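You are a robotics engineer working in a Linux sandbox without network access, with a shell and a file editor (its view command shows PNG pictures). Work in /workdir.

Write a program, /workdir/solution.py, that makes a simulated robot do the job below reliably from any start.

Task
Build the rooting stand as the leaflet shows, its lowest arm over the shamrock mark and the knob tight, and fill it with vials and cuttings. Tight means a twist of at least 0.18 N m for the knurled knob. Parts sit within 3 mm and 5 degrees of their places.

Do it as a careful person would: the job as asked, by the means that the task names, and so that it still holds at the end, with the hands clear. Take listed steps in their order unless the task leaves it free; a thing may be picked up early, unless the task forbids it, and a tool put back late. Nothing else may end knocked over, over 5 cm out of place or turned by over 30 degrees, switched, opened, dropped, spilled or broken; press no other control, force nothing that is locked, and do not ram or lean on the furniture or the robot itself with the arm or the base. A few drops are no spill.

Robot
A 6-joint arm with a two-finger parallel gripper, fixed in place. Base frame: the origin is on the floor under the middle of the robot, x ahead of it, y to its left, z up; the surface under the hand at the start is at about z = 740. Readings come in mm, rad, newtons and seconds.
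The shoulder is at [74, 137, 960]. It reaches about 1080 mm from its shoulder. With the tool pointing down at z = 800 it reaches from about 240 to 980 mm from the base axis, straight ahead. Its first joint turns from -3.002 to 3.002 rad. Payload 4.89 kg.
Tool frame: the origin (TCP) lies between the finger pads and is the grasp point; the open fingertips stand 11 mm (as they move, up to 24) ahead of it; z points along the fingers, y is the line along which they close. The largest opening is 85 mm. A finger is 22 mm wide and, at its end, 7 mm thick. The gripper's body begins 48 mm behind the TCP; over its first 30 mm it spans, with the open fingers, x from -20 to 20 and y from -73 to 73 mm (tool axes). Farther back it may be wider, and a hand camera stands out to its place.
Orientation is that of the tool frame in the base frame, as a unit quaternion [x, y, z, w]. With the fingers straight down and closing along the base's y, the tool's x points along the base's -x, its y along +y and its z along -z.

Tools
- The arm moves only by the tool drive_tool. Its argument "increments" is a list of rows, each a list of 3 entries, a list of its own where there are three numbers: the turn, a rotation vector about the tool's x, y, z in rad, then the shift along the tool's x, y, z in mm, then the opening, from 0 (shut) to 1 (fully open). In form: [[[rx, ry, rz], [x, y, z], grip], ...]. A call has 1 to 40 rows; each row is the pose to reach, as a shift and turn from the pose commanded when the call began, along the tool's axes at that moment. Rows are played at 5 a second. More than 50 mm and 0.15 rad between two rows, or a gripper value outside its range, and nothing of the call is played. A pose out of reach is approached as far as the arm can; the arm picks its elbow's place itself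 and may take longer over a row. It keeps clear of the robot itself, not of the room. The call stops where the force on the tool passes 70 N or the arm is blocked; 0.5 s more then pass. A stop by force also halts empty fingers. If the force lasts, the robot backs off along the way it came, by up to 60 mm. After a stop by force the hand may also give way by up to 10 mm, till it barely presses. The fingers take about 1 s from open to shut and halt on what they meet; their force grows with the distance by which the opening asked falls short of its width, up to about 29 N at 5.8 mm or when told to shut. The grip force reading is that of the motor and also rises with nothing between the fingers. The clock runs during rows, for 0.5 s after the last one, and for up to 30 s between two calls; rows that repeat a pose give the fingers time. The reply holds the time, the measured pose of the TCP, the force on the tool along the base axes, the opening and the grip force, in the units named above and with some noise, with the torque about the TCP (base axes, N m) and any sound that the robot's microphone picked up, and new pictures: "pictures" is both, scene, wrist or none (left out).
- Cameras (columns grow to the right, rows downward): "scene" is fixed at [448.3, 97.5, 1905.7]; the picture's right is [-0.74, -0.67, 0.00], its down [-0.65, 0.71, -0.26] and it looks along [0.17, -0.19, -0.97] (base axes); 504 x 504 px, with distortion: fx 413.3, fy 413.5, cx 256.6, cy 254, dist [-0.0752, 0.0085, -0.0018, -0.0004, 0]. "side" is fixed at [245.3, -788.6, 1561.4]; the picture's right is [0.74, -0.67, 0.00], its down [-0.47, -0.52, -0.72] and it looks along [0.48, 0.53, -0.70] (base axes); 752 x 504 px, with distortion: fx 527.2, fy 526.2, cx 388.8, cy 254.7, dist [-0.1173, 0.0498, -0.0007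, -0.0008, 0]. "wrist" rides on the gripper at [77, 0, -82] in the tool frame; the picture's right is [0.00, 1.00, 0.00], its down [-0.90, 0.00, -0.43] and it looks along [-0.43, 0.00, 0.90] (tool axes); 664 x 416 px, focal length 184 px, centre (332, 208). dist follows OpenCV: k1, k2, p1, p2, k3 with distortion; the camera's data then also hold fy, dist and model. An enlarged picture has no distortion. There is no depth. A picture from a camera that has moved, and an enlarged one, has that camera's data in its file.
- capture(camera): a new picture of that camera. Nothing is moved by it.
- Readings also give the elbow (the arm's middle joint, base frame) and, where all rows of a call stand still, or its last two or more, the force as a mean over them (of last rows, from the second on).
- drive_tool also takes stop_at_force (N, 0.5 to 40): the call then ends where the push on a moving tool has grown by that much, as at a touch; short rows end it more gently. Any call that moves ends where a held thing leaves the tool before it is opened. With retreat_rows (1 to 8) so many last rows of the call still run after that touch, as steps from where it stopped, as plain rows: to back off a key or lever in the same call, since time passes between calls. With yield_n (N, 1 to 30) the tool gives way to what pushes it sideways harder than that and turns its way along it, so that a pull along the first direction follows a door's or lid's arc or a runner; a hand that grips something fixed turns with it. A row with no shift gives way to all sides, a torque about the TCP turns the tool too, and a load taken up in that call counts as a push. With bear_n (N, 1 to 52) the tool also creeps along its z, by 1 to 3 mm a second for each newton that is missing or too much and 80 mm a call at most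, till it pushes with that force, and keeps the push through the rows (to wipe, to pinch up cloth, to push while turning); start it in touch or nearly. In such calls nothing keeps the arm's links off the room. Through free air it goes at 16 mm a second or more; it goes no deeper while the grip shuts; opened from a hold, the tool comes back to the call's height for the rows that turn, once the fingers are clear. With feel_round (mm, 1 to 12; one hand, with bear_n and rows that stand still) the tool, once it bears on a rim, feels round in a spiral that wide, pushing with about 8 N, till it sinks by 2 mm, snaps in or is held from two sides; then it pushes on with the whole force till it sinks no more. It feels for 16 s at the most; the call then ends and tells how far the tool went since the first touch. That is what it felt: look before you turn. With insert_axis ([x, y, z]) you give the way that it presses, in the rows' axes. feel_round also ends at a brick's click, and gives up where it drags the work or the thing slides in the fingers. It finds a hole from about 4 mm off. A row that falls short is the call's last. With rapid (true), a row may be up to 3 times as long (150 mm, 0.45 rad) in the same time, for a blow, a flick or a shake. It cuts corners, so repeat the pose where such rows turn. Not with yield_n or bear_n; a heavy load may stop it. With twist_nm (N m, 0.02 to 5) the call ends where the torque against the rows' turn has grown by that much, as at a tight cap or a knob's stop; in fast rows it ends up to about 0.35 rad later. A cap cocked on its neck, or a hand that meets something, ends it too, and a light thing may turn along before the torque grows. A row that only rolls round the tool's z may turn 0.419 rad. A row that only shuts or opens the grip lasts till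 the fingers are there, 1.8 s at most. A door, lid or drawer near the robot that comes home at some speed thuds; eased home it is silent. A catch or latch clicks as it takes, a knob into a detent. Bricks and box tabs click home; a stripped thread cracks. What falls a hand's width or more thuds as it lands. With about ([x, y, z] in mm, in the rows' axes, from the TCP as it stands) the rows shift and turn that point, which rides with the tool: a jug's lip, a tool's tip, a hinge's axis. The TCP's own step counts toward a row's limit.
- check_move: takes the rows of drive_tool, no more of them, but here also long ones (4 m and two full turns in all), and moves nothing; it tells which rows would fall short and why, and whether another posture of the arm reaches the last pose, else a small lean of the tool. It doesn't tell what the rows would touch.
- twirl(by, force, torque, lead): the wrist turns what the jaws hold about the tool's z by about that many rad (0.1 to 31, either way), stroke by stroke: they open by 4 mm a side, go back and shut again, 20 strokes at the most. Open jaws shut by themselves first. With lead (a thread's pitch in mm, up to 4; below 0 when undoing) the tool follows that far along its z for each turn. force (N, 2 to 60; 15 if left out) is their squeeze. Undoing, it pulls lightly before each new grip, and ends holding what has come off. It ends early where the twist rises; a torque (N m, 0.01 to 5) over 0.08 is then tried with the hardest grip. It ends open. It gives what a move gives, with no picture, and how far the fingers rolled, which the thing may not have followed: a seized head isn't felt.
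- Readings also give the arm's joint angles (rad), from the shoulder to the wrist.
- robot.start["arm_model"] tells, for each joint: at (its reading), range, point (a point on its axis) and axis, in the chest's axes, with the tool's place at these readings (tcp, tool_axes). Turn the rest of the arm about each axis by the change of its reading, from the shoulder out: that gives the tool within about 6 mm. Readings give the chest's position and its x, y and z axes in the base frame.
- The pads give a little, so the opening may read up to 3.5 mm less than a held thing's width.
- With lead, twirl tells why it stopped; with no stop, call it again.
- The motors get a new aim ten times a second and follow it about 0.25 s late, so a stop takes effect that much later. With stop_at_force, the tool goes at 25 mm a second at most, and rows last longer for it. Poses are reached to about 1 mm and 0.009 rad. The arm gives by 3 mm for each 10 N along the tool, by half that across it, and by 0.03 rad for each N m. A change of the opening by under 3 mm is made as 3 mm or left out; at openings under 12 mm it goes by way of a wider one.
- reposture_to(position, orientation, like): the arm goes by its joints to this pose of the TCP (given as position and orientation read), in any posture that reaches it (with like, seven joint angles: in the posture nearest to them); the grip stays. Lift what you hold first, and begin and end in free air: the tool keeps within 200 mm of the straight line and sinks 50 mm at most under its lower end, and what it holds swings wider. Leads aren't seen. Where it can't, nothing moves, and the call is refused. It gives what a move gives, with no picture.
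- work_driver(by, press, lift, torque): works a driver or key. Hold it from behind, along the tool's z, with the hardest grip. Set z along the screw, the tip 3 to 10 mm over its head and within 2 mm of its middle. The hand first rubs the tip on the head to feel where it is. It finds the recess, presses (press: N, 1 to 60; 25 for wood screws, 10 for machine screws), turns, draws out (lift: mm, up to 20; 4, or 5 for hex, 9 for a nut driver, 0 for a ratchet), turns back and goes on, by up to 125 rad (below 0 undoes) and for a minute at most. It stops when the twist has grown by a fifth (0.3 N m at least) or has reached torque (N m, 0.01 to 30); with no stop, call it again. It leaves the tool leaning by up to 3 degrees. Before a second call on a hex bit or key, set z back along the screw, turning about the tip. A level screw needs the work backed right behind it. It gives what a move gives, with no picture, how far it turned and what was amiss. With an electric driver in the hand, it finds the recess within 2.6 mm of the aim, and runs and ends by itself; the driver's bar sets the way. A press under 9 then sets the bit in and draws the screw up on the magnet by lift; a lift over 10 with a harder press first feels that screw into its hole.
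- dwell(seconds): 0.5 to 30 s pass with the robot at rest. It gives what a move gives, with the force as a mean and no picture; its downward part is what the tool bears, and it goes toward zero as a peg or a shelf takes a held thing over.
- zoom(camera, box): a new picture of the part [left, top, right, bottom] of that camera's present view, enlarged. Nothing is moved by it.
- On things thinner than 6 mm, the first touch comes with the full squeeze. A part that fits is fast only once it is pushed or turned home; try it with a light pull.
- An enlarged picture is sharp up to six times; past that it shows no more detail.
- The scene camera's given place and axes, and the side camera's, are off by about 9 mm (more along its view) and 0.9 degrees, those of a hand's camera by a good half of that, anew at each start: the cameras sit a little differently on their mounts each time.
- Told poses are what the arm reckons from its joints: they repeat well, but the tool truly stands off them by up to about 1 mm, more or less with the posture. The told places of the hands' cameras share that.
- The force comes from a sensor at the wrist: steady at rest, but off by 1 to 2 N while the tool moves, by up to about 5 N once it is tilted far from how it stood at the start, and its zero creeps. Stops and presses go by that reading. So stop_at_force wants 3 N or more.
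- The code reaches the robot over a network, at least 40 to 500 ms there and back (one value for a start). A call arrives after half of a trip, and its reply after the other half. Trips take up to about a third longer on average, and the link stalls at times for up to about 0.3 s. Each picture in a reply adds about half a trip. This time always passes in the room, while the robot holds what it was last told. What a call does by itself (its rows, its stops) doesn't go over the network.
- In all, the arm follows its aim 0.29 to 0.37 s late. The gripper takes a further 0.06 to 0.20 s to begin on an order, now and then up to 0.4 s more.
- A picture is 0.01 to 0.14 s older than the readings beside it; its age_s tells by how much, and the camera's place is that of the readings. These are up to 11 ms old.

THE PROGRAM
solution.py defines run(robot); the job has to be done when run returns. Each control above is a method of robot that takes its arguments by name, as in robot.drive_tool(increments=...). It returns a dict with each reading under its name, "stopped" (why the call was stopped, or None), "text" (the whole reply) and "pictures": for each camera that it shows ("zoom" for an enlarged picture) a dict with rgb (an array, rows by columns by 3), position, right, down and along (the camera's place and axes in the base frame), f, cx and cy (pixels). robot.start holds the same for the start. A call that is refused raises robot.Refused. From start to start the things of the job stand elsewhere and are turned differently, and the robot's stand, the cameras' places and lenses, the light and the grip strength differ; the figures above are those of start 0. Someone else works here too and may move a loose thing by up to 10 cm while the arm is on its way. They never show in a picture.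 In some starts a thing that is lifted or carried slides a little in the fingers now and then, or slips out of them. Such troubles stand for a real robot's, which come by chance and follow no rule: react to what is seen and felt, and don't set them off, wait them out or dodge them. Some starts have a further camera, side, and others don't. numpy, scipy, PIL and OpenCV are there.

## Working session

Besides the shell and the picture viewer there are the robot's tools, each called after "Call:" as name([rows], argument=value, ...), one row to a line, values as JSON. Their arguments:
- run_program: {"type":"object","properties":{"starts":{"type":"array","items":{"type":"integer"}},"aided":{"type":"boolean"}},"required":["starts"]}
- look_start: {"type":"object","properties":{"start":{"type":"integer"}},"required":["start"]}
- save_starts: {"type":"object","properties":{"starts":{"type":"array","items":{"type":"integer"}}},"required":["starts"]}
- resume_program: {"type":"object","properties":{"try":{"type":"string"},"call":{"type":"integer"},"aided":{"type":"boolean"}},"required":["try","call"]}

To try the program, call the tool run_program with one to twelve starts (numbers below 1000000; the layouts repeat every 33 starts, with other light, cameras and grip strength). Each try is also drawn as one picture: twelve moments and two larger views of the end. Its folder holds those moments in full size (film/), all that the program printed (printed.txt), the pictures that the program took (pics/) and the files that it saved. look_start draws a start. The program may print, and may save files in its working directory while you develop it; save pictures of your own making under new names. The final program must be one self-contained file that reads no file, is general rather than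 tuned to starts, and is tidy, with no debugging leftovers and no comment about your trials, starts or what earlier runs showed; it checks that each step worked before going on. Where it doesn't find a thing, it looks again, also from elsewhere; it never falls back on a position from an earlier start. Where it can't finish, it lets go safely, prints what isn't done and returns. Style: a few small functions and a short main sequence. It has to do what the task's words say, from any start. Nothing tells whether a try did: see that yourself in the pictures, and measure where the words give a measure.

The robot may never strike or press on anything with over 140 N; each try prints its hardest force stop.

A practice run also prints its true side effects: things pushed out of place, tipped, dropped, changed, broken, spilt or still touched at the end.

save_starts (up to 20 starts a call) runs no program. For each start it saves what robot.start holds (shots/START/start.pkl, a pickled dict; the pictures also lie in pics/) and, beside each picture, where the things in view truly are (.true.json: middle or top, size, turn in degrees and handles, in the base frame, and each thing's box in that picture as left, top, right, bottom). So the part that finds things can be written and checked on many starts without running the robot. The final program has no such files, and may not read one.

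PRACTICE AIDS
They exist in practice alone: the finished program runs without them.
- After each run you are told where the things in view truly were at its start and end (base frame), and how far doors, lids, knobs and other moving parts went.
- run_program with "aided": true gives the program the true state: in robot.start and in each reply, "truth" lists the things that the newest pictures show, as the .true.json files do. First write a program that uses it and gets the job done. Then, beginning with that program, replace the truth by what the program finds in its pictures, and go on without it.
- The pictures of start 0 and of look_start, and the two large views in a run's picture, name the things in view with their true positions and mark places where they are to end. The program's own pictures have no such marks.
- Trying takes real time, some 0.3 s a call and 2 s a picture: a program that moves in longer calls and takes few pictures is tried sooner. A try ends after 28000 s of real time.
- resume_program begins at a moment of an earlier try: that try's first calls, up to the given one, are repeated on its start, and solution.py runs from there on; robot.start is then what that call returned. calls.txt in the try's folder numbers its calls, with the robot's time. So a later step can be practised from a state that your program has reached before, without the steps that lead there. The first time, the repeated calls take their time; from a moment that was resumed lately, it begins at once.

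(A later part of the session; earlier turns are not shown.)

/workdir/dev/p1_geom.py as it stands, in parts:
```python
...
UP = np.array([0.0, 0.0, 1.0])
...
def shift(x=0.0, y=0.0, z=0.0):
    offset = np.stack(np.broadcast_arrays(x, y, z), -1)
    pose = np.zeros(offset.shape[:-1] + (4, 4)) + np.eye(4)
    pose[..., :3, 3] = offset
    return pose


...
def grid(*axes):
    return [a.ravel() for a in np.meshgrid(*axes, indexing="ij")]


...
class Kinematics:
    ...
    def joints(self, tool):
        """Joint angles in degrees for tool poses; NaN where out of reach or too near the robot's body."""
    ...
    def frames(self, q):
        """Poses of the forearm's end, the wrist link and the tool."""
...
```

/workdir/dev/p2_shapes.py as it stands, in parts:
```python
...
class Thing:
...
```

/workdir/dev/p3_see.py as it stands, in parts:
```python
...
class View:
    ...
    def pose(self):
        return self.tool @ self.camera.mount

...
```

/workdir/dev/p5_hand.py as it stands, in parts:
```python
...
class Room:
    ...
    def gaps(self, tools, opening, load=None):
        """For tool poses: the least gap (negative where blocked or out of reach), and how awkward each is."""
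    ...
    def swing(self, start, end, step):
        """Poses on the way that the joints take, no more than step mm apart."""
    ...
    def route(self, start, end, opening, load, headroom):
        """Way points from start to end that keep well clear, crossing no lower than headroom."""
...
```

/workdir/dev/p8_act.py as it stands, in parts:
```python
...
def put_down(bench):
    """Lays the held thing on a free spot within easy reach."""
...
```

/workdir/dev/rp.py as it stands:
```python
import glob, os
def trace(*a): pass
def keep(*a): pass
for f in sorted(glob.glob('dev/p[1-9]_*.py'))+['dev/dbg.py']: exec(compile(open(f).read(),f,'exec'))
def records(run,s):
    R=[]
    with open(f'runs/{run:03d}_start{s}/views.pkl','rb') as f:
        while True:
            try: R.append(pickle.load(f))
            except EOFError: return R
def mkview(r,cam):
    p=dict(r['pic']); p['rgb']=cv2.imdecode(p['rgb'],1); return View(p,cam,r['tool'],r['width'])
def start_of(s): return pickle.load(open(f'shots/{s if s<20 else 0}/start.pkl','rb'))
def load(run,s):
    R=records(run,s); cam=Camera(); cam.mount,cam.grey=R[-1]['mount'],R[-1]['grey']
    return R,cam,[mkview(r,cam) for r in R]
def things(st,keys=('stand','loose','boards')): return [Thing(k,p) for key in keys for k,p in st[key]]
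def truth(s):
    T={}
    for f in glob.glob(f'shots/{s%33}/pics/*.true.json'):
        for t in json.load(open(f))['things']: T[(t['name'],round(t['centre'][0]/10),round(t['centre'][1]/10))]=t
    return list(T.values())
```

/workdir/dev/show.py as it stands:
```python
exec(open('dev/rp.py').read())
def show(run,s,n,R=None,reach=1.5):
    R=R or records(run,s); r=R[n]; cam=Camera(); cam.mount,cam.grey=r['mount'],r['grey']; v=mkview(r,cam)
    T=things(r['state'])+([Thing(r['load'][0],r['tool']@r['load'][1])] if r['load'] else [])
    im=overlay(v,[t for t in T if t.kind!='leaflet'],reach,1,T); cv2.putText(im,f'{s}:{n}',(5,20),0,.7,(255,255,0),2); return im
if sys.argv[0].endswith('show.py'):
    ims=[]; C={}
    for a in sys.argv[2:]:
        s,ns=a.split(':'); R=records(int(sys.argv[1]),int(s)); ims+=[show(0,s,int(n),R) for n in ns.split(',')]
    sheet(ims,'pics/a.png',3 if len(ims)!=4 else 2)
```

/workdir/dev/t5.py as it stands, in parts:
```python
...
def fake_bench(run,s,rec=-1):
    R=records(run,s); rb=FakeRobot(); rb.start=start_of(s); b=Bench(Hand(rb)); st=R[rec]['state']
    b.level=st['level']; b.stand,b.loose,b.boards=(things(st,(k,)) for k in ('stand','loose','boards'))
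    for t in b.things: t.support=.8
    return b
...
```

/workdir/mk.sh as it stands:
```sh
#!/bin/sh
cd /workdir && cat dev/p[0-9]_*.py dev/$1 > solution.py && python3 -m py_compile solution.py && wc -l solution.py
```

View /workdir/pics/a.png

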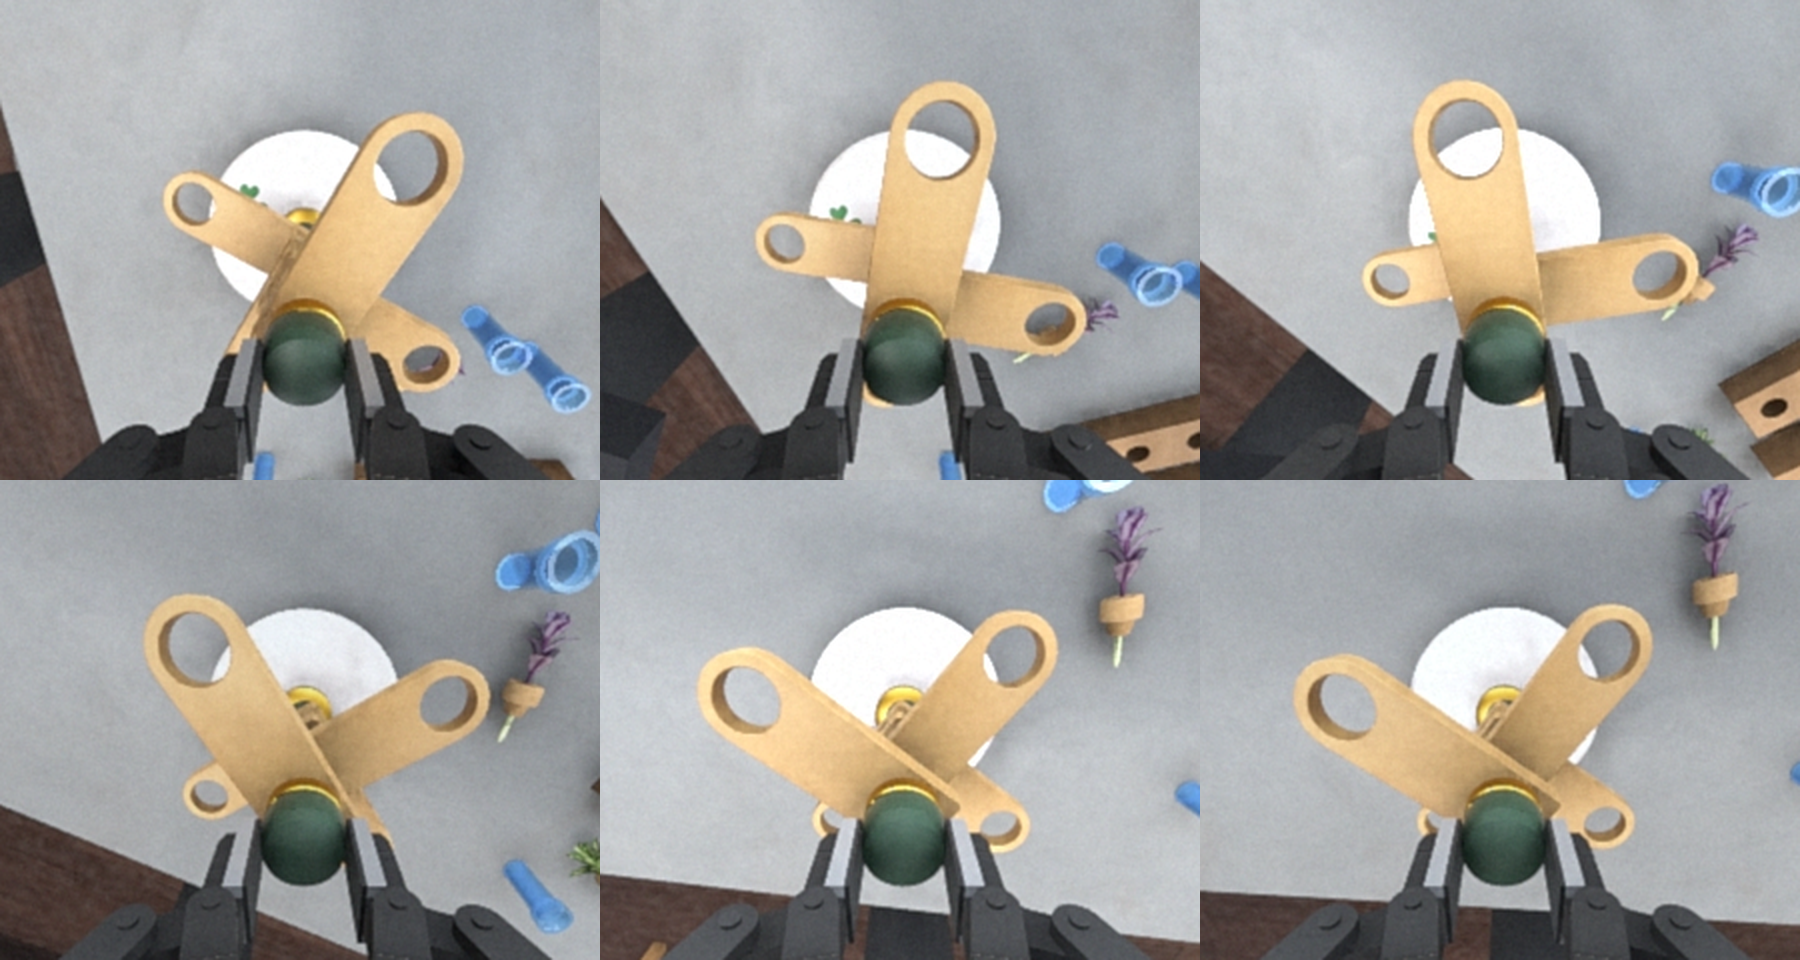

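```bash
cd /workdir && grep -oh "thud[a-z ]*\|crack[a-z ]*\|click[a-z ]*" runs/*/trace.txt | sort | uniq -c; cat > dev/main_knob.py <<'EOF'


def run(robot):
    def say(tag, r):
        print(tag, r['position'], 'F', r['force'], 'T', r['wrist_torque'][2], 'w', r['width'], r['finger_force'], 'q6', r['joint angles'][-1], r['text'].split('chest axes')[-1][55:].replace('\n', ' | ')[:150], flush=True)
        return r
    z = [0, 0, 0]; g = 22 / 85; o = 47 / 85
    say('back', robot.drive_tool(increments=[[[0, 0, -0.3 * i], z, o] for i in (1, 2, 3, 4, 5, 5, 5)]))
    say('shut', robot.drive_tool(increments=[[z, z, g]] * 6))
    say('press', robot.drive_tool(increments=[[z, z, g]] * 8, bear_n=15))
    for k in range(20):
        say('turn', robot.drive_tool(increments=[[[0, 0, 0.025 * i], z, g] for i in (1, 2, 3, 3)], bear_n=15))
    say('open', robot.drive_tool(increments=[[z, z, o]] * 6))
    say('shut', robot.drive_tool(increments=[[z, z, g]] * 6))
    for k in range(4):
        say('turn', robot.drive_tool(increments=[[[0, 0, 0.025 * i], z, g] for i in (1, 2, 3, 3)]))
    say('open', robot.drive_tool(increments=[[z, z, o]] * 6))
    say('up', robot.drive_tool(increments=[[z, [0, 0, -30], o]] * 3))
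EOF
./mk.sh main_knob.py
```

```text
1505 solution.py
```

Call:
resume_program(try="028_start7", call=285)

```text
start 7: the program ran to its end; ended at 886 s after 31 calls; force stops 0; side effects: none; picture: runs/029_start7/film.png
truly, at the start (base frame, mm): marble foot middle [310.0, 432.0, 838.0], turned -74.0 degrees; foot collar middle [473.0, 651.0, 746.0], turned 151.0 degrees; long sleeve middle [73.0, 591.0, 760.0], turned 179.0 degrees; oak arm middle [40.0, 729.0, 746.0], turned 137.0 degrees; spacer ring middle [528.0, 612.0, 748.0], turned -177.0 degrees; oak arm middle [213.0, 684.0, 746.0], turned -8.0 degrees; spacer ring middle [333.0, 882.0, 748.0], turned 75.0 degrees; oak arm middle [371.0, 786.0, 746.0], turned -61.0 degrees; spacer ring middle [327.0, 650.0, 748.0], turned -101.0 degrees; oak arm middle [189.0, 926.0, 746.0], turned -92.0 degrees; top washer middle [385.0, 570.0, 744.0], turned -106.0 degrees; blue vial middle [481.0, 487.0, 776.0], turned -49.0 degrees; spider plantlet middle [890.0, 257.0, 753.0], turned -126.0 degrees; blue vial middle [473.0, 210.0, 776.0], turned -106.0 degrees; purple cutting middle [484.0, 408.0, 757.0], turned 160.0 degrees; blue vial middle [548.0, 501.0, 776.0], turned 149.0 degrees
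truly, at the end (base frame, mm): marble foot middle [310.0, 433.0, 838.0], turned -75.0 degrees; foot collar middle [310.0, 434.0, 772.0], turned -89.0 degrees; long sleeve middle [311.0, 433.0, 798.0], turned 152.0 degrees; oak arm middle [320.0, 397.0, 852.0], turned -75.0 degrees; spacer ring middle [310.0, 433.0, 894.0], turned -168.0 degrees; oak arm middle [274.0, 423.0, 824.0], turned -165.0 degrees; oak arm middle [347.0, 442.0, 880.0], turned 14.0 degrees; spacer ring middle [311.0, 433.0, 866.0], turned 8.0 degrees; oak arm middle [301.0, 469.0, 908.0], turned 104.0 degrees; top washer middle [311.0, 433.0, 918.0], turned 160.0 degrees; blue vial middle [481.0, 487.0, 776.0], turned -49.0 degrees; spider plantlet middle [890.0, 257.0, 753.0], turned -126.0 degrees; blue vial middle [473.0, 210.0, 776.0], turned -106.0 degrees; purple cutting middle [484.0, 408.0, 757.0], turned 160.0 degrees; blue vial middle [548.0, 501.0, 776.0], turned 149.0 degrees; spider plantlet middle [556.0, 189.0, 757.0], turned -158.0 degrees
 
press [310.2, 432.3, 956.8] F [-1.6, -2.8, 15.0] T -0.02 w 31.6 22.0 q6 0.047 .0003, 1.0]]
turn [310.1, 432.2, 956.8] F [-1.9, -2.5, 14.7] T 0.15 w 31.6 22.2 q6 0.119 .0003, 1.0]]
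turn [310.2, 432.3, 956.8] F [-2.3, -2.4, 15.1] T 0.17 w 31.6 21.7 q6 0.19 .0003, 1.0]]
turn [310.2, 432.3, 956.7] F [-2.8, -2.4, 16.9] T 0.24 w 31.6 22.7 q6 0.265 .0003, 1.0]]
turn [310.2, 432.4, 956.6] F [-2.0, -2.0, 14.9] T 0.27 w 31.6 21.8 q6 0.337 .0003, 1.0]]
turn [310.3, 432.4, 956.5] F [-2.0, -1.9, 14.6] T 0.3 w 31.6 22.5 q6 0.415 .0003, 1.0]]
turn [310.6, 432.8, 956.2] F [-2.1, -2.0, 15.6] T 0.2 w 30.8 26.1 q6 0.494 .0003, 1.0]]
turn [310.7, 432.8, 955.9] F [-1.9, -2.2, 14.7] T 0.28 w 31.6 26.6 q6 0.569 .0003, 1.0]]
turn [310.9, 432.8, 955.3] F [2.1, -0.6, 14.4] T 0.32 w 31.6 26.6 q6 0.637 .0002, 1.0]]
turn [310.8, 432.7, 954.9] F [1.8, -1.2, 14.2] T 0.41 w 31.6 26.5 q6 0.71 .0002, 1.0]]
turn [311.2, 432.6, 954.3] F [1.1, -1.4, 13.9] T 0.4 w 31.6 27.2 q6 0.784 .0002, 1.0]]
turn [311.4, 432.7, 953.6] F [1.6, -0.9, 13.2] T 0.28 w 31.9 26.8 q6 0.866 .0002, 1.0]]
turn [311.4, 432.6, 952.5] F [0.6, -3.6, 14.7] T 0.25 w 31.9 26.5 q6 0.944 .0003, 1.0]]
turn [311.0, 432.6, 951.9] F [0.6, -3.3, 14.5] T 0.2 w 31.9 26.5 q6 1.019 .0003, 1.0]]
turn [311.0, 432.6, 950.9] F [-0.4, -3.3, 14.6] T 0.17 w 31.6 26.3 q6 1.093 .0003, 1.0]]
turn [311.1, 432.5, 949.9] F [0.7, -3.0, 13.6] T 0.2 w 31.6 26.8 q6 1.169 .0003, 1.0]]
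turn [310.9, 432.4, 949.4] F [0.6, -3.8, 14.2] T 0.24 w 31.1 26.7 q6 1.237 .0003, 1.0]]
turn [310.9, 432.4, 948.9] F [0.7, -3.5, 14.6] T 0.45 w 31.6 27.0 q6 1.311 .0003, 1.0]]
turn [310.7, 432.5, 948.6] F [0.1, -3.9, 15.4] T 0.49 w 31.6 27.3 q6 1.388 .0003, 1.0]]
turn [310.7, 432.6, 948.1] F [0.2, -3.3, 14.6] T 0.32 w 31.6 27.1 q6 1.459 .0003, 1.0]]
turn [310.7, 432.5, 947.2] F [-1.8, -2.4, 14.4] T 0.43 w 31.1 26.7 q6 1.538 .0003, 1.0]]
open [310.7, 432.5, 947.2] F [0.4, 0.8, 0.6] T 0.0 w 47.3 0.1 q6 1.538 
shut [310.7, 432.4, 947.3] F [0.1, 0.7, 0.3] T 0.02 w 31.6 21.6 q6 1.538 
turn [310.7, 432.5, 946.5] F [1.5, -2.8, 11.7] T 0.36 w 31.1 22.6 q6 1.614 .0003, 1.0]]
turn [310.6, 432.8, 946.1] F [-1.0, -2.1, 11.3] T 0.36 w 31.6 23.6 q6 1.686 .0002, 1.0]]
turn [310.8, 432.3, 945.5] F [-1.2, -1.3, 9.1] T 0.34 w 31.9 23.6 q6 1.761 .0002, 1.0]]
turn [310.6, 432.6, 944.8] F [-0.8, -0.2, 6.6] T 0.26 w 31.9 23.3 q6 1.838 .0001, 1.0]]
open [310.6, 432.6, 944.8] F [0.5, 0.7, -0.1] T 0.01 w 46.8 0.1 q6 1.838 
up [310.4, 432.7, 972.0] F [0.7, 0.0, 1.0] T -0.02 w 46.8 0.1 q6 1.848
```

```bash
cd /workdir && grep -n "" runs/027_start5/trace.txt | sed -n '/STEP 0 collar 2/,/STEP 0 collar 3/p' | grep -v "  play" | cut -c1-150; python3 dev/show.py 27 5:34,35,36,37,38,27; cat dev/t5.py
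```

```text
104: 496 STEP 0 collar 2
105: 497 choice collar [-47.0, 591.0, 746.0] cost 3.02 grip 2.46 place 0.25 tilt 54 at [-10.0, 0.0, 23.0]
107: 499 view 33
108: 499 homing 0.86 0.85 [1.51, 0.14, 0.01] []
110: 501 view 34
111: 501 homing 0.65 0.53 [1.7, 0.06, 0.02] []
117: 508 view 35
118: 508 load 0.78 0.78 [2.45, -0.37, -0.5] [0.05, 0.17, 0.08]
121: 515 view 36
123: 518 view 37
124: 518 stand 0.55 [-0.59, -1.9, 0.0] 0.06
125: 518 load 0.84 0.84 [0.69, -0.31, -0.98] [0.02, -1.27, 0.06]
126: 518 put down collar [-48.42, 589.77, 744.24] 4.33
133: 532 view 38
135: 534 view 39
137: 536 view 40
139: 539 view 41
140: 540 map [[spacer [150.0, 519.0, 748.0] 0.87] [sleeve [118.0, 664.0, 760.0] 0.86] [arm [-130.0, 773.0, 746.0] 0.78] [arm [24.0, 763.0, 746.0] 0.73
141: 540 STEP 0 collar 3
exec(open('dev/rp.py').read())
class FakeRobot: pass
def fake_bench(run,s,rec=-1):
    R=records(run,s); rb=FakeRobot(); rb.start=start_of(s); b=Bench(Hand(rb)); st=R[rec]['state']
    b.level=st['level']; b.stand,b.loose,b.boards=(things(st,(k,)) for k in ('stand','loose','boards'))
    for t in b.things: t.support=.8
    return b
STACK=[("collar",26,0),("sleeve",38,0),("arm",78,0),("spacer",90,0),("arm",106,90),("spacer",118,0),("arm",134,180),("spacer",146,0),("arm",162,270),("washer",174,0),("knob",183,0)]
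def mksteps(foot):
    base=Step('foot',None,None,0); base.thing=foot
    st=[Step(k,base,shift(z=h)@turn('z',y),195.5-h) for k,h,y in STACK]
    vi=[Step('vial',a,shift(75,0,-48),60) for a in st if a.kind=='arm']
    return st+vi+[Step(k,v,shift(z=72),33) for k,v in zip(CUTTINGS*2,vi)]
if len(sys.argv)>1 and sys.argv[0].endswith('t5.py'):
  print({k:len(h.grips) for k,h in HOLDS.items()})
  for a in sys.argv[1:]:
    run,s=map(int,a.split(':')); b=fake_bench(run,s); out=[]; t0=time.time()
    for step in mksteps(b.stand[0]):
        log=[]; trace=lambda *a: log.append(a)
        c,t,fr,gr=choose_pick(b,step)
        if t is None: out.append(step.kind+':none'+str([(int(norm(t.middle[:2]-(60,0))),int((bearing(t.pose[:3,0 if t.kind=='arm' else 2])-bearing(t.middle-(60,0,0))+180)%360-180)) for t in b.loose if t.kind==step.kind])); step.thing=Thing(step.kind,step.target); continue
        l=log[-1]
        c>5 and out.append('%s%d %.1f/%.1f t%d r%d'%(step.kind,len(b.stand),c,l[8],l[10],norm(t.middle[:2]-(60,0))))
        b.loose.remove(t); step.thing=Thing(step.kind,step.target); b.stand.append(step.thing)
    print(s,'%ds'%(time.time()-t0),' | '.join(out),flush=True)
```

View /workdir/pics/a.png

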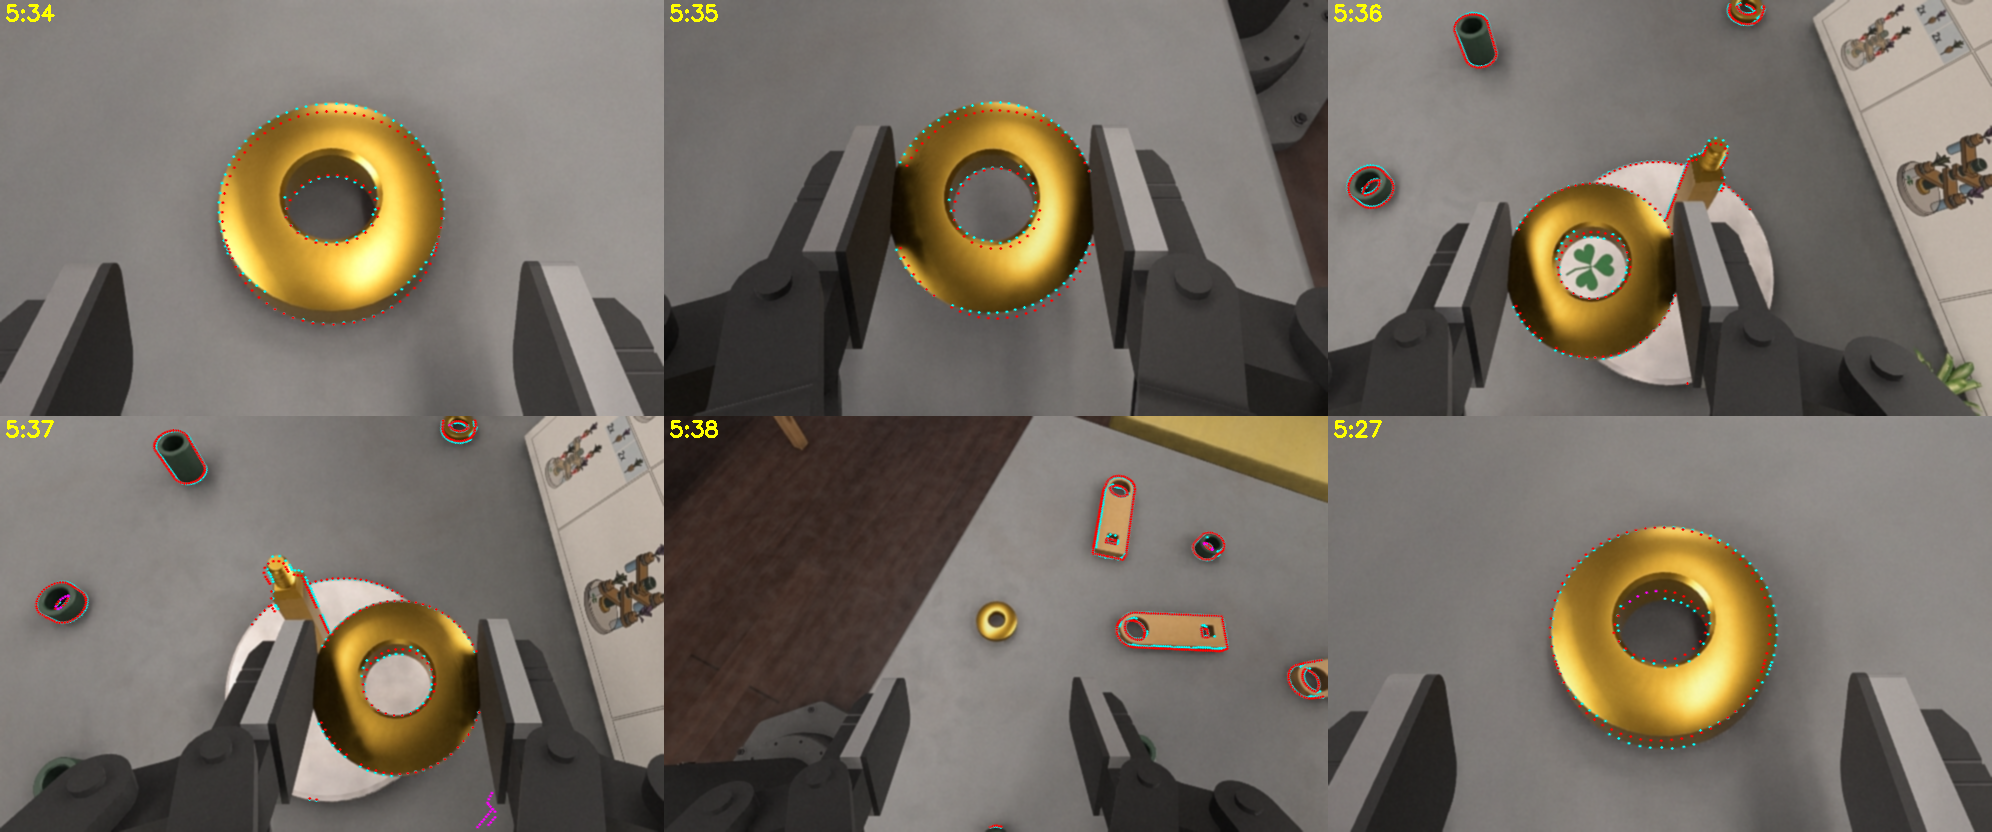

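```bash
cd /workdir && cat > dev/t12.py <<'EOF'
exec(open('dev/t5.py').read())
R=records(27,13); b=fake_bench(27,13); r=R[-1]; h=b.hand; h.pose=r['tool']; h.width=r['width']; h.load=Thing(*r['load']); h.opening=24.7
np.set_printoptions(precision=1,suppress=True)
print(h.pose, h.arm.joints(h.pose), h.arm.low, h.arm.high, b.room().gaps(h.pose[None],h.span,h.load))
for dz in (0,10,30,60,100,150):
    print(dz,[h.arm.joints(shift(*dz*UP+s*(h.arm.shoulder-h.pose[:3,3])*(1,1,0))@h.pose) for s in (0,.05,.1)])
g=np.stack(grid(np.arange(-15,0,30), np.arange(538,550,30), [740.]), -1); b.spots=g
real=b.room().route
def travel(pose):
    room=b.room(); print('end',pose,h.arm.joints(pose),room.gaps(pose[None],h.span,h.load))
    path=room.swing(h.pose,pose,10); print(room.gaps(path,h.span,h.load)[0])
    print(room.route(h.pose,pose,h.span,h.load,900)); raise SystemExit
b.travel=travel; put_down(b)
EOF
python3 dev/t12.py; grep -A14 "STEP 18 purple 0" runs/027_start13/trace.txt | cut -c1-200
```

```text
[[  0.5   0.8  -0.3 811.4]
 [  0.7  -0.3   0.6 566.9]
 [  0.4  -0.5  -0.8 821.6]
 [  0.    0.    0.    1. ]] [ 18.9  79.1  15.2  90.1  48.8 134.8] [-104.  -91.   14.  -62.   14. -171.] [120. 108. 150. 269. 143. 171.] (array([28.8]), array([1.8]))
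0 [array([ 18.9,  79.1,  15.2,  90.1,  48.8, 134.8]), array([ 17.9,  66.1,  41.8, 102.8,  48.9, 133.5]), array([ 16.8,  58.3,  57.4, 109.6,  49. , 132.1])]
10 [array([ 18.9,  78.8,  14.5,  89. ,  48.8, 134.8]), array([ 17.9,  65.4,  41.5, 101.9,  48.9, 133.5]), array([ 16.8,  57.6,  57.2, 108.7,  49. , 132.1])]
30 [array([nan, nan, nan, nan, nan, nan]), array([ 17.9,  64.3,  40.8, 100. ,  48.9, 133.5]), array([ 16.8,  56.3,  56.6, 106.8,  49. , 132.1])]
60 [array([nan, nan, nan, nan, nan, nan]), array([ 17.9,  62.8,  39.2,  97. ,  48.9, 133.5]), array([ 16.8,  54.5,  55.3, 103.8,  49. , 132.1])]
100 [array([nan, nan, nan, nan, nan, nan]), array([ 17.9,  61.3,  36.3,  92.5,  48.9, 133.5]), array([ 16.8,  52.5,  53.1,  99.5,  49. , 132.1])]
150 [array([nan, nan, nan, nan, nan, nan]), array([ 17.9,  60.4,  30.7,  86. ,  48.9, 133.5]), array([ 16.8,  50.6,  49.1,  93.7,  49. , 132.1])]
end [[ -0.8  -0.   -0.6   4. ]
 [ -0.    1.    0.  538.3]
 [  0.6   0.   -0.8 821.5]
 [  0.    0.    0.    1. ]] [ 67.3  24.7 115.1 125.2  58.8  62.9] (array([36.4]), array([0.]))
[ 19.4   9.9   0.5  -8.8 -13.3 -11.7 -15.3 -16.7 -17.6 -23.  -28.2 -33.8
 -39.6 -38.5 -37.6 -37.1 -39.  -39.2 -39.8 -37.3 -35.  -32.3 -29.1 -25.8
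 -22.4 -21.8 -22.1 -18.6 -15.  -16.8 -19.3 -16.8 -13.3  -9.1 -11.8 -13.8
 -11.2  -7.1  -1.9   2.2   8.5  14.   19.7  24.2  22.4  21.3  21.   20.2
  18.6  17.7  17.6  18.3  19.7  21.6  24.4  27.7  27.9  24.2  21.8  20.3
  20.1  20.7  22.6  24.5  25.   26.2  28.1  30.7  33.9  37.7  46.   45.7
  45.3  44.9  44.5  44.1  43.6  43.2  42.7  42.2  41.7  41.2  40.7  40.1
  39.6  39.   38.4  37.8  37.1  36.4]
1601 STEP 18 purple 0
1603 choice purple [804.0, 587.0, 755.0] cost 15.09 grip 2.99 place inf tilt 117 at [-23.0, -0.0, 1.0]
1606   play 24 [614.30 510.30 1165.10] miss [0.75, -0.89, -1.18] [-0.09, 0.27, 0.09] F [-3.4, 0.9, -1.8] T [0.01 -0.16 -0.26] w 40.30 0.00 t 1085.30  
1609   play 25 [814.90 542.40 893.00] miss [1.78, 0.13, -0.65] [-0.22, 0.39, -0.06] F [-3.7, 1.3, 0.3] T [-0.20 -0.38 -0.36] w 40.30 0.00 t 1091.10  
1609 view 140
1609 homing 0.92 0.91 [1.29, 0.03, 2.46] []
1610   play 6 [816.30 542.70 814.90] miss [-0.02, 0.21, 0.02] [-0.13, 0.1, -0.17] F [-3.0, 1.0, -0.1] T [-0.12 -0.34 -0.30] w 40.30 0.00 t 1093.20  
1610 view 141
1611 homing 0.84 0.85 [1.71, -0.02, 1.71] []
1611   play 4 [818.80 548.70 798.50] miss [-0.02, 0.21, 0.24] [0.23, -0.31, 0.2] F [-3.5, 1.1, -0.5] T [-0.08 -0.34 -0.34] w 40.30 0.10 t 1095.00  
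1612   play 8 5 [811.00 567.00 776.70] miss [0.58, -0.04, -0.25] [0.09, 0.13, -0.24] F [-3.9, 1.4, 0.0] T [-0.17 -0.42 -0.38] w 40.30 0.10 t 1097.50  
1613   play 3 [811.10 566.90 776.30] miss [-0.19, 0.32, 0.21] [-0.0, 0.0, -0.0] F [-3.3, 1.5, -0.1] T [-0.16 -0.37 -0.33] w 25.00 0.70 t 1099.20  
1614   play 3 [811.10 566.90 776.30] miss [0.0, -0.0, -0.0] [-0.15, 0.04, -0.05] F [-3.3, 1.5, -0.1] T [-0.16 -0.35 -0.32] w 25.00 0.50 t 1100.50  
1617   play 10 12 [811.40 566.90 821.60] miss [0.28, 0.09, -0.31] [0.0, -0.0, -0.0] F [-3.8, 0.8, -0.9] T [-0.02 -0.34 -0.40] w 25.00 0.50 t 1103.30  
1617 view 142Traceback (most recent call last):
  File "/workdir/dev/t12.py", line 13, in <module>
    b.travel=travel; put_down(b)
                     ~~~~~~~~^^^
  File "dev/p8_act.py", line 93, in put_down
    bench.travel(raised(tool, BACK))
    ~~~~~~~~~~~~^^^^^^^^^^^^^^^^^^^^
  File "/workdir/dev/t12.py", line 12, in travel
    print(room.route(h.pose,pose,h.span,h.load,900)); raise SystemExit
          ~~~~~~~~~~^^^^^^^^^^^^^^^^^^^^^^^^^^^^^^^
  File "dev/p5_hand.py", line 242, in route
    raise Blocked("there is no free way")
Blocked: there is no free way
```

```bash
cd /workdir && for s in 0 1 4 9 14 17; do echo "== $s: $(grep SETBACK runs/027_start$s/trace.txt | cut -c1-70 | tr '\n' ';')"; done; for s in 0 9; do grep -B4 -A1 "way was blocked" runs/027_start$s/trace.txt | cut -c1-400; echo; done
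```

```text
== 0: 1774 SETBACK the way was blocked;
== 1:  532 SETBACK things are not where they were;
== 4:  572 SETBACK things are not where they were; 654 SETBACK things are not where they were; 736 SETBACK things are not where they were; 873 SETBACK none is to be seen or reached; 901 SETBACK the grip missed;
== 9:  595 SETBACK the grip missed; 845 SETBACK the way was blocked; 855 SETBACK the way was blocked;
== 14:  467 SETBACK things are not where they were; 665 SETBACK things are not where they were;
== 17:  620 SETBACK things are not where they were;
1766 load 0.92 0.92 [-0.93, -0.14, 0.77] [-0.05, 0.57, -0.14]
1767 put down purple [495.61, 331.46, 752.26] 0.00
1774   play 34 [492.40 332.20 812.40] miss [2.36, 3.33, 2.82] [-0.01, 0.47, -0.21] F [-0.3, 0.2, -1.1] T [0.02 -0.02 0.04] w 24.40 2.20 t 1408.20  
1774 SHORT 0]]
1774 SETBACK the way was blocked
1774 STEP 18 purple 1

 840 view 72
 840 homing 0.93 0.92 [0.11, -0.23, -0.17] []
 845   play 3 [211.60 949.60 800.50] miss [5.03, 2.76, -8.39] [-0.93, 0.03, -0.05] F [1.6, 1.2, 0.2] T [-0.15 0.15 0.18] w 84.40 0.00 t 630.20  
 845 SHORT , -0.001, 1.0]] | hardest press of base, trunk or arm so far: 38 N
 845 SETBACK the way was blocked
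 845 STEP 8 arm 1
 846 choice arm [214.0, 960.0, 746.0] cost 6.77 grip 6.36 place 0.00 tilt 27 at [65.0, -3.0, 27.0]
 855   play 7 [211.40 900.20 877.60] miss [-3.18, -1.64, 9.03] [0.68, -0.25, -0.15] F [0.7, 1.5, -1.0] T [-0.13 0.11 0.10] w 84.40 0.10 t 633.80  
 855 SHORT 0]] | hardest press of base, trunk or arm so far: 38 N
 855 SETBACK the way was blocked
 855 STEP 8 arm 2
```

```bash
cd /workdir && for s in 4 9; do grep -B22 "grip missed" runs/027_start$s/trace.txt | cut -c1-230 | head -14; echo; done; grep -B75 -A4 "none is to" runs/027_start4/trace.txt | grep -v "view\|  play" | cut -c1-700
```

```text
 873 STEP 8 arm 1
 873 choice arm [344.0, 966.0, 746.0] cost 11.23 grip 9.36 place 0.00 tilt 27 at [56.0, 4.0, 27.0]
 885   play 13 [282.00 941.70 886.40] miss [-0.47, -0.28, 0.71] [0.29, 0.22, -0.04] F [1.2, -0.8, -0.8] T [0.15 0.14 0.09] w 84.80 0.00 t 619.70  
 886 view 97
 886 homing 0.90 0.90 [0.26, -0.04, -0.02] []
 887   play 7 [331.30 952.60 807.30] miss [-0.05, -0.01, -0.14] [-0.07, -0.26, 0.05] F [0.7, -0.4, -1.0] T [0.14 0.08 0.05] w 84.80 0.10 t 622.00  
 887 view 98
 887 homing 0.86 0.95 [-0.37, -0.3, -0.02] []
 888   play 3 [328.90 958.40 793.50] miss [-0.63, -0.44, 0.05] [0.0, 0.3, 0.31] F [1.3, -0.5, -0.9] T [0.14 0.16 0.09] w 84.80 0.10 t 623.60  
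 889   play 8 5 [325.80 972.30 767.40] miss [0.19, -0.41, -0.23] [-0.14, 0.09, -0.38] F [1.7, -1.1, -0.5] T [0.18 0.20 0.11] w 84.80 0.10 t 625.90  
 891   play 3 [326.60 972.90 777.60] miss [5.01, 0.97, -8.89] [-0.12, -0.02, -0.19] F [1.1, -1.7, 1.7] T [0.20 0.16 0.05] w 26.80 0.30 t 627.90 stopped in row 1: the held thing left the tool; the commanded pose is now the measured
 892   play 3 [326.60 972.90 777.60] miss [0.0, -0.0, 0.0] [-0.0, -0.0, 0.0] F [0.8, -1.8, 1.5] T [0.24 0.15 0.06] w 26.80 0.30 t 629.20  
 893   play 3 [326.70 973.90 776.80] miss [0.48, 0.32, 1.15] [-0.11, -0.08, 0.14] F [1.3, -1.5, -0.7] T [0.26 0.16 0.06] w 84.80 0.10 t 631.30  
 894   play 3 [326.70 973.90 776.90] miss [0.05, 0.0, -0.09] [0.0, -0.0, -0.0] F [1.2, -1.4, -1.1] T [0.25 0.16 0.06] w 84.80 0.00 t 632.60  

 570 view 37
 570 homing 0.63 0.63 [0.22, 0.24, 0.0] []
 572   play 7 [264.10 844.40 799.60] miss [0.26, 0.05, -0.04] [-0.04, 0.38, 0.03] F [-0.5, -1.0, 3.3] T [0.01 0.24 0.14] w 42.00 0.00 t 301.30  
 572 view 38
 572 homing 0.84 0.81 [0.18, -0.07, 0.03] []
 573   play 3 [273.50 848.00 788.80] miss [-0.19, -0.2, -0.17] [0.07, -0.05, 0.02] F [-1.0, -0.5, 3.4] T [-0.05 0.19 0.07] w 42.00 0.00 t 303.80  
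 575   play 8 5 [293.30 856.20 766.90] miss [-0.51, 0.12, 0.47] [0.07, -0.05, 0.02] F [-0.6, -1.0, 2.8] T [0.02 0.17 0.14] w 42.00 0.00 t 306.60  
 576   play 3 [293.30 856.50 767.30] miss [0.37, -0.28, -0.2] [-0.0, -0.0, 0.0] F [-0.7, -0.8, 3.2] T [-0.01 0.20 0.12] w 18.80 0.10 t 308.80  
 576   play 3 [293.30 856.50 767.20] miss [-0.07, 0.0, 0.07] [-0.0, -0.0, 0.0] F [-1.0, -0.9, 3.4] T [-0.01 0.19 0.11] w 18.80 0.20 t 310.50  
 577   play 3 [293.30 856.50 767.20] miss [0.0, 0.0, 0.0] [-0.0, -0.0, 0.0] F [-1.0, -1.0, 3.3] T [0.00 0.18 0.11] w 42.00 0.20 t 312.60  
 578   play 3 [293.30 856.50 767.20] miss [0.0, 0.0, 0.0] [-0.0, -0.0, 0.0] F [-0.7, -0.9, 3.1] T [0.00 0.18 0.13] w 42.00 0.10 t 314.40  
 579   play 7 [263.80 844.10 799.00] miss [-0.2, -0.37, -0.11] [-0.0, -0.0, 0.0] F [-0.5, -0.6, 2.5] T [0.00 0.16 0.11] w 42.00 0.10 t 316.90  
 581   play 20 [330.70 814.20 879.40] miss [0.34, 0.25, -0.17] [0.16, 0.18, 0.18] F [0.6, 0.3, 0.4] T [-0.04 0.08 0.04] w 42.00 0.00 t 322.10  
 583   play 20 [382.90 774.60 985.30] miss [-0.32, 1.08, -0.43] [-0.02, 0.06, 0.01] F [0.9, 2.0, -0.5] T [-0.18 0.10 0.22] w 42.00 0.10 t 327.30  

 736 map [[foot [388.0, 552.0, 838.0] 0.62] [collar [388.0, 552.0, 772.0] 0.00] [sleeve [388.0, 552.0, 798.0] 0.00] [arm [358.0, 530.0, 824.0] 0.00] [spacer [388.0, 552.0, 838.0] 0.00] [arm [410.0, 522.0, 852.0] 0.00] [spacer [388.0, 552.0, 866.0] 0.00] [vial [366.0, 357.0, 776.0] 0.85] [spider [285.0, 274.0, 758.0] 0.89] [spacer [205.0, 467.0, 748.0] 0.93] [vial [305.0, 347.0, 776.0] 0.79]]
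 736 SETBACK things are not where they were
 736 STEP 7 spacer 1
 736 choice spacer [205.0, 467.0, 748.0] cost 1.25 grip 1.14 place 0.05 tilt 36 at [-8.0, 0.0, 29.0]
 739 homing 0.93 0.93 [0.02, 0.2, 0.0] []
 740 homing 0.83 0.80 [-0.2, 0.14, 0.03] []
 748 load 0.84 0.84 [-0.16, 0.2, -0.17] [0.01, 0.01, 0.01]
 754 stand 0.68 [-0.69, -0.83, 0.02] -0.01
 754 load 0.77 0.77 [-0.07, 0.07, 0.24] [0.01, 0.5, 0.01]
 763 slid [-0.18, -0.24, 29.33] [0.3, 0.3, -0.1]
 767 slid [-0.18, -0.24, 29.73] [0.5, -0.8, -1.1]
 775 slid [-0.68, -0.74, 25.33] [0.4, 0.0, -0.8]
 795 slid [-0.78, -0.44, -0.27] [-0.6, -4.7, 4.0]
 803 seated spacer 1 0.80 [-0.01, 0.87, -0.28] [0.43, 1.49, 0.05]
 803 STEP 8 arm 0
 873 map [[foot [388.0, 553.0, 838.0] 0.68] [collar [388.0, 553.0, 772.0] 0.00] [sleeve [388.0, 553.0, 798.0] 0.00] [arm [358.0, 531.0, 824.0] 0.00] [spacer [388.0, 553.0, 838.0] 0.00] [arm [410.0, 523.0, 852.0] 0.00] [spacer [388.0, 553.0, 866.0] 0.00] [arm [419.0, 575.0, 880.0] 0.00] [spacer [388.0, 554.0, 894.0] 0.00] [tall rack [685.0, 302.0, 761.0] 0.90] [low rack [612.0, 385.0, 756.0] 0.82] [vial [366.0, 357.0, 776.0] 0.91] [vial [773.0, 215.0, 776.0] 0.89] [vial [689.0, 132.0, 776.0] 0.88] [knob [562.0, 592.0, 751.0] 0.87] [vial [305.0, 346.0, 776.0] 0.85] [washer [191.0, 702.0, 744.0] 0.80] [arm [344.0, 966.0, 746.0] 0.75] [spider [285.0, 274.0, 756.0] 0.94] [spider [834.0, 412.0, 75
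 873 SETBACK none is to be seen or reached
 873 STEP 8 arm 1
 873 choice arm [344.0, 966.0, 746.0] cost 11.23 grip 9.36 place 0.00 tilt 27 at [56.0, 4.0, 27.0]
```

```bash
cd /workdir && grep -n "" runs/027_start9/trace.txt | sed -n '/STEP 8 arm 0/,/STEP 9/p' | cut -c1-260 | head -50; grep -l "hardest press" runs/*/trace.txt; cat > dev/t13.py <<'EOF'
exec(open('dev/t5.py').read())
np.set_printoptions(precision=1,suppress=True)
for s,ns in ((9,(71,72,73,74)),(4,(97,98))):
  R=records(27,s)
  for n in ns:
    b=fake_bench(27,s,n); h=b.hand; T=R[n]['tool']; q=h.arm.joints(T); print(s,n,T[:3,3],q,b.room().gaps(T[None],85)[0], [f[:3,3] for f in h.arm.frames(q)[:2]])
EOF
python3 dev/t13.py
```

```text
321: 829 STEP 8 arm 0
322: 830 choice arm [214.0, 960.0, 746.0] cost 7.21 grip 6.18 place 0.00 tilt 36 at [21.0, -4.0, 27.0]
323: 834   play 19 [305.70 812.90 960.20] miss [0.63, 0.12, 0.4] [0.12, 0.13, -0.22] F [0.8, 0.6, 1.2] T [-0.11 0.10 0.06] w 84.40 0.10 t 618.90  
324: 837   play 22 [252.70 974.00 883.00] miss [0.0, -0.06, 0.05] [-0.08, 0.12, 0.21] F [1.1, 1.7, 0.3] T [-0.22 0.09 0.17] w 84.40 0.00 t 624.40  
325: 838 view 71
326: 838 homing 0.91 0.91 [-0.07, -0.2, -0.04] []
327: 840   play 7 [215.00 942.00 803.00] miss [-0.15, 0.62, -0.07] [0.2, 0.04, -0.16] F [1.3, 1.7, 0.0] T [-0.19 0.14 0.19] w 84.40 0.00 t 627.70  
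328: 840 view 72
329: 840 homing 0.93 0.92 [0.11, -0.23, -0.17] []
330: 845   play 3 [211.60 949.60 800.50] miss [5.03, 2.76, -8.39] [-0.93, 0.03, -0.05] F [1.6, 1.2, 0.2] T [-0.15 0.15 0.18] w 84.40 0.00 t 630.20  
331: 845 SHORT , -0.001, 1.0]] | hardest press of base, trunk or arm so far: 38 N
332: 845 SETBACK the way was blocked
333: 845 STEP 8 arm 1
334: 846 choice arm [214.0, 960.0, 746.0] cost 6.77 grip 6.36 place 0.00 tilt 27 at [65.0, -3.0, 27.0]
335: 855   play 7 [211.40 900.20 877.60] miss [-3.18, -1.64, 9.03] [0.68, -0.25, -0.15] F [0.7, 1.5, -1.0] T [-0.13 0.11 0.10] w 84.40 0.10 t 633.80  
336: 855 SHORT 0]] | hardest press of base, trunk or arm so far: 38 N
337: 855 SETBACK the way was blocked
338: 855 STEP 8 arm 2
339: 856 choice arm [214.0, 960.0, 746.0] cost 7.76 grip 7.44 place 0.00 tilt -27 at [42.0, -3.0, 27.0]
340: 858   play 20 [196.20 906.50 885.40] miss [-0.06, -0.14, -0.35] [0.02, 0.08, 0.06] F [1.3, 1.3, -0.6] T [-0.13 0.16 0.12] w 84.40 0.10 t 640.10  
341: 859   play 8 [192.00 908.40 887.20] miss [-0.13, -0.25, -0.06] [0.16, -0.36, 0.22] F [1.4, 1.6, -0.1] T [-0.19 0.15 0.13] w 84.40 0.10 t 642.80  
342: 860 view 73
343: 860 homing 0.95 0.95 [-0.17, 1.2, -0.0] []
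344: 861   play 7 [230.00 940.70 807.20] miss [0.48, 0.56, -0.45] [-0.26, 0.18, -0.1] F [0.3, 1.4, 0.0] T [-0.18 0.02 0.09] w 84.40 0.10 t 646.10  
345: 862 view 74
346: 862 homing 0.93 0.95 [-0.33, 1.03, -0.11] []
347: 863   play 3 [225.40 946.80 793.00] miss [0.14, -0.1, 0.58] [-0.26, 0.07, -0.16] F [0.9, 1.2, 0.2] T [-0.16 0.09 0.11] w 84.40 0.00 t 648.60  
348: 864   play 8 5 [216.70 957.20 766.90] miss [-0.18, -0.18, -0.01] [0.2, 0.13, -0.0] F [0.6, 1.1, 0.2] T [-0.14 0.06 0.08] w 84.40 0.10 t 651.30  
349: 865   play 3 [217.20 957.30 769.90] miss [-1.13, -0.45, -2.79] [0.0, 0.0, 0.0] F [1.2, -0.1, 4.5] T [-0.14 0.29 0.16] w 36.00 31.20 t 654.00  
350: 867   play 3 [217.20 957.40 769.90] miss [-0.07, -0.06, 0.03] [-0.05, -0.1, 0.01] F [1.2, 0.5, 4.1] T [-0.16 0.29 0.15] w 36.00 30.50 t 655.90  
351: 870   play 10 12 [216.90 957.40 812.00] miss [1.14, 0.23, 2.68] [0.05, 0.1, -0.01] F [0.9, 1.3, -1.2] T [-0.13 0.14 0.10] w 36.00 30.50 t 658.90  
352: 870 view 75
353: 870 load 0.84 0.84 [0.35, 1.02, -0.49] [0.09, -0.13, 0.24]
354: 871 put down arm [552.45, 82.46, 739.97] 0.01
355: 875   play 21 [584.30 354.40 942.50] miss [2.11, -1.84, 0.67] [0.02, 0.05, 0.1] F [-0.6, 0.1, 0.0] T [0.00 -0.08 0.00] w 36.00 31.20 t 665.20  
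356: 878   play 12 [531.40 119.90 814.50] miss [0.54, -0.02, 0.26] [-0.08, 0.01, 0.17] F [-0.7, -0.2, -0.2] T [0.03 -0.09 0.05] w 36.00 30.90 t 668.80  
357: 881   play 19 4 [531.70 119.70 769.60] miss [-5.22, 0.11, -10.39] [-0.01, -0.06, 0.05] F [-0.8, -0.3, -0.1] T [-0.01 -0.14 0.06] w 36.00 31.10 t 673.20 stopped in row 17: the force on the tool changed by as much as was asked; the commanded pose now lies o
358: 882   play 3 [531.70 119.70 769.60] miss [0.0, -0.0, 0.0] [0.0, -0.0, 0.0] F [-0.8, -0.3, 0.2] T [0.06 -0.10 0.06] w 50.00 0.10 t 675.30  
359: 882   play 3 [531.70 119.70 769.60] miss [0.0, -0.0, 0.0] [0.0, -0.0, 0.0] F [-1.0, -0.5, 0.2] T [0.07 -0.12 0.08] w 50.00 0.10 t 677.10  
360: 883   play 7 [521.30 137.20 810.20] miss [-0.21, -0.3, -0.42] [-0.15, -0.04, 0.04] F [-0.8, -0.3, -0.9] T [-0.01 -0.13 0.04] w 50.00 0.10 t 679.60  
361: 885   play 17 [499.00 4.00 985.70] miss [0.8, 0.94, 0.13] [0.08, -0.07, 0.17] F [0.3, 1.1, 1.8] T [-0.26 0.06 0.05] w 50.00 0.00 t 684.20  
362: 886 view 76
363: 887   play 12 [508.50 202.50 995.70] miss [0.24, -0.8, 0.47] [0.23, 0.11, 0.03] F [0.1, -0.3, -0.6] T [0.05 0.00 -0.01] w 50.00 0.10 t 688.40  
364: 888 view 77
365: 890   play 16 [447.00 90.20 996.00] miss [-0.45, -0.6, 0.17] [-0.09, -0.24, -0.1] F [0.7, 0.7, -0.6] T [-0.09 0.10 -0.01] w 50.00 0.00 t 693.70  
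366: 891 view 78
367: 893   play 16 [558.30 28.10 996.50] miss [-0.31, -0.17, -0.33] [-0.32, -0.04, 0.03] F [-0.1, 0.4, -0.2] T [-0.06 -0.02 0.00] w 50.00 0.00 t 698.70  
368: 894 view 79
369: 897 map [[vial [373.0, 233.0, 776.0] 0.91] [arm [534.0, 116.0, 746.0] 0.73] [purple [624.0, 248.0, 755.0] 0.81]]
370: 897 STEP 8 arm 3
runs/027_start9/trace.txt
9 71 [252.7 974.  883. ] [ 63.3  76.   15.7 108.   57.3 118.4] [71.4] [array([ 420.8,  718.6, 1050.6]), array([ 301. ,  778.7, 1050.6])]
9 72 [215. 942. 803.] [ 64.6  69.3  41.7 127.5  57.6 119.2] [12.6] [array([387.3, 689.7, 970.2]), array([266.3, 747.2, 970.2])]
9 73 [192.  908.4 887.2] [ 67.   58.4  46.9 118.6  65.9 -59.8] [133.3] [array([ 348.5,  681.2, 1079.2]), array([ 225.2,  733.5, 1079.2])]
9 74 [230.  940.7 807.2] [ 65.7  71.4  32.3 115.7  65.9 -61.9] [53.1] [array([ 383. ,  713.9, 1002.6]), array([ 260.9,  769.1, 1002.6])]
4 97 [282.  941.7 886.4] [ 64.6  64.3  37.4 123.6  73.4 145.2] [132.3] [array([ 388.7,  692.8, 1064.4]), array([ 267.6,  750.2, 1064.4])]
4 98 [331.3 952.6 807.3] [ 62.2  74.7  27.6 123.4  73.1 142.9] [39.6] [array([429.7, 701.3, 987.6]), array([311.2, 763.7, 987.6])]
```

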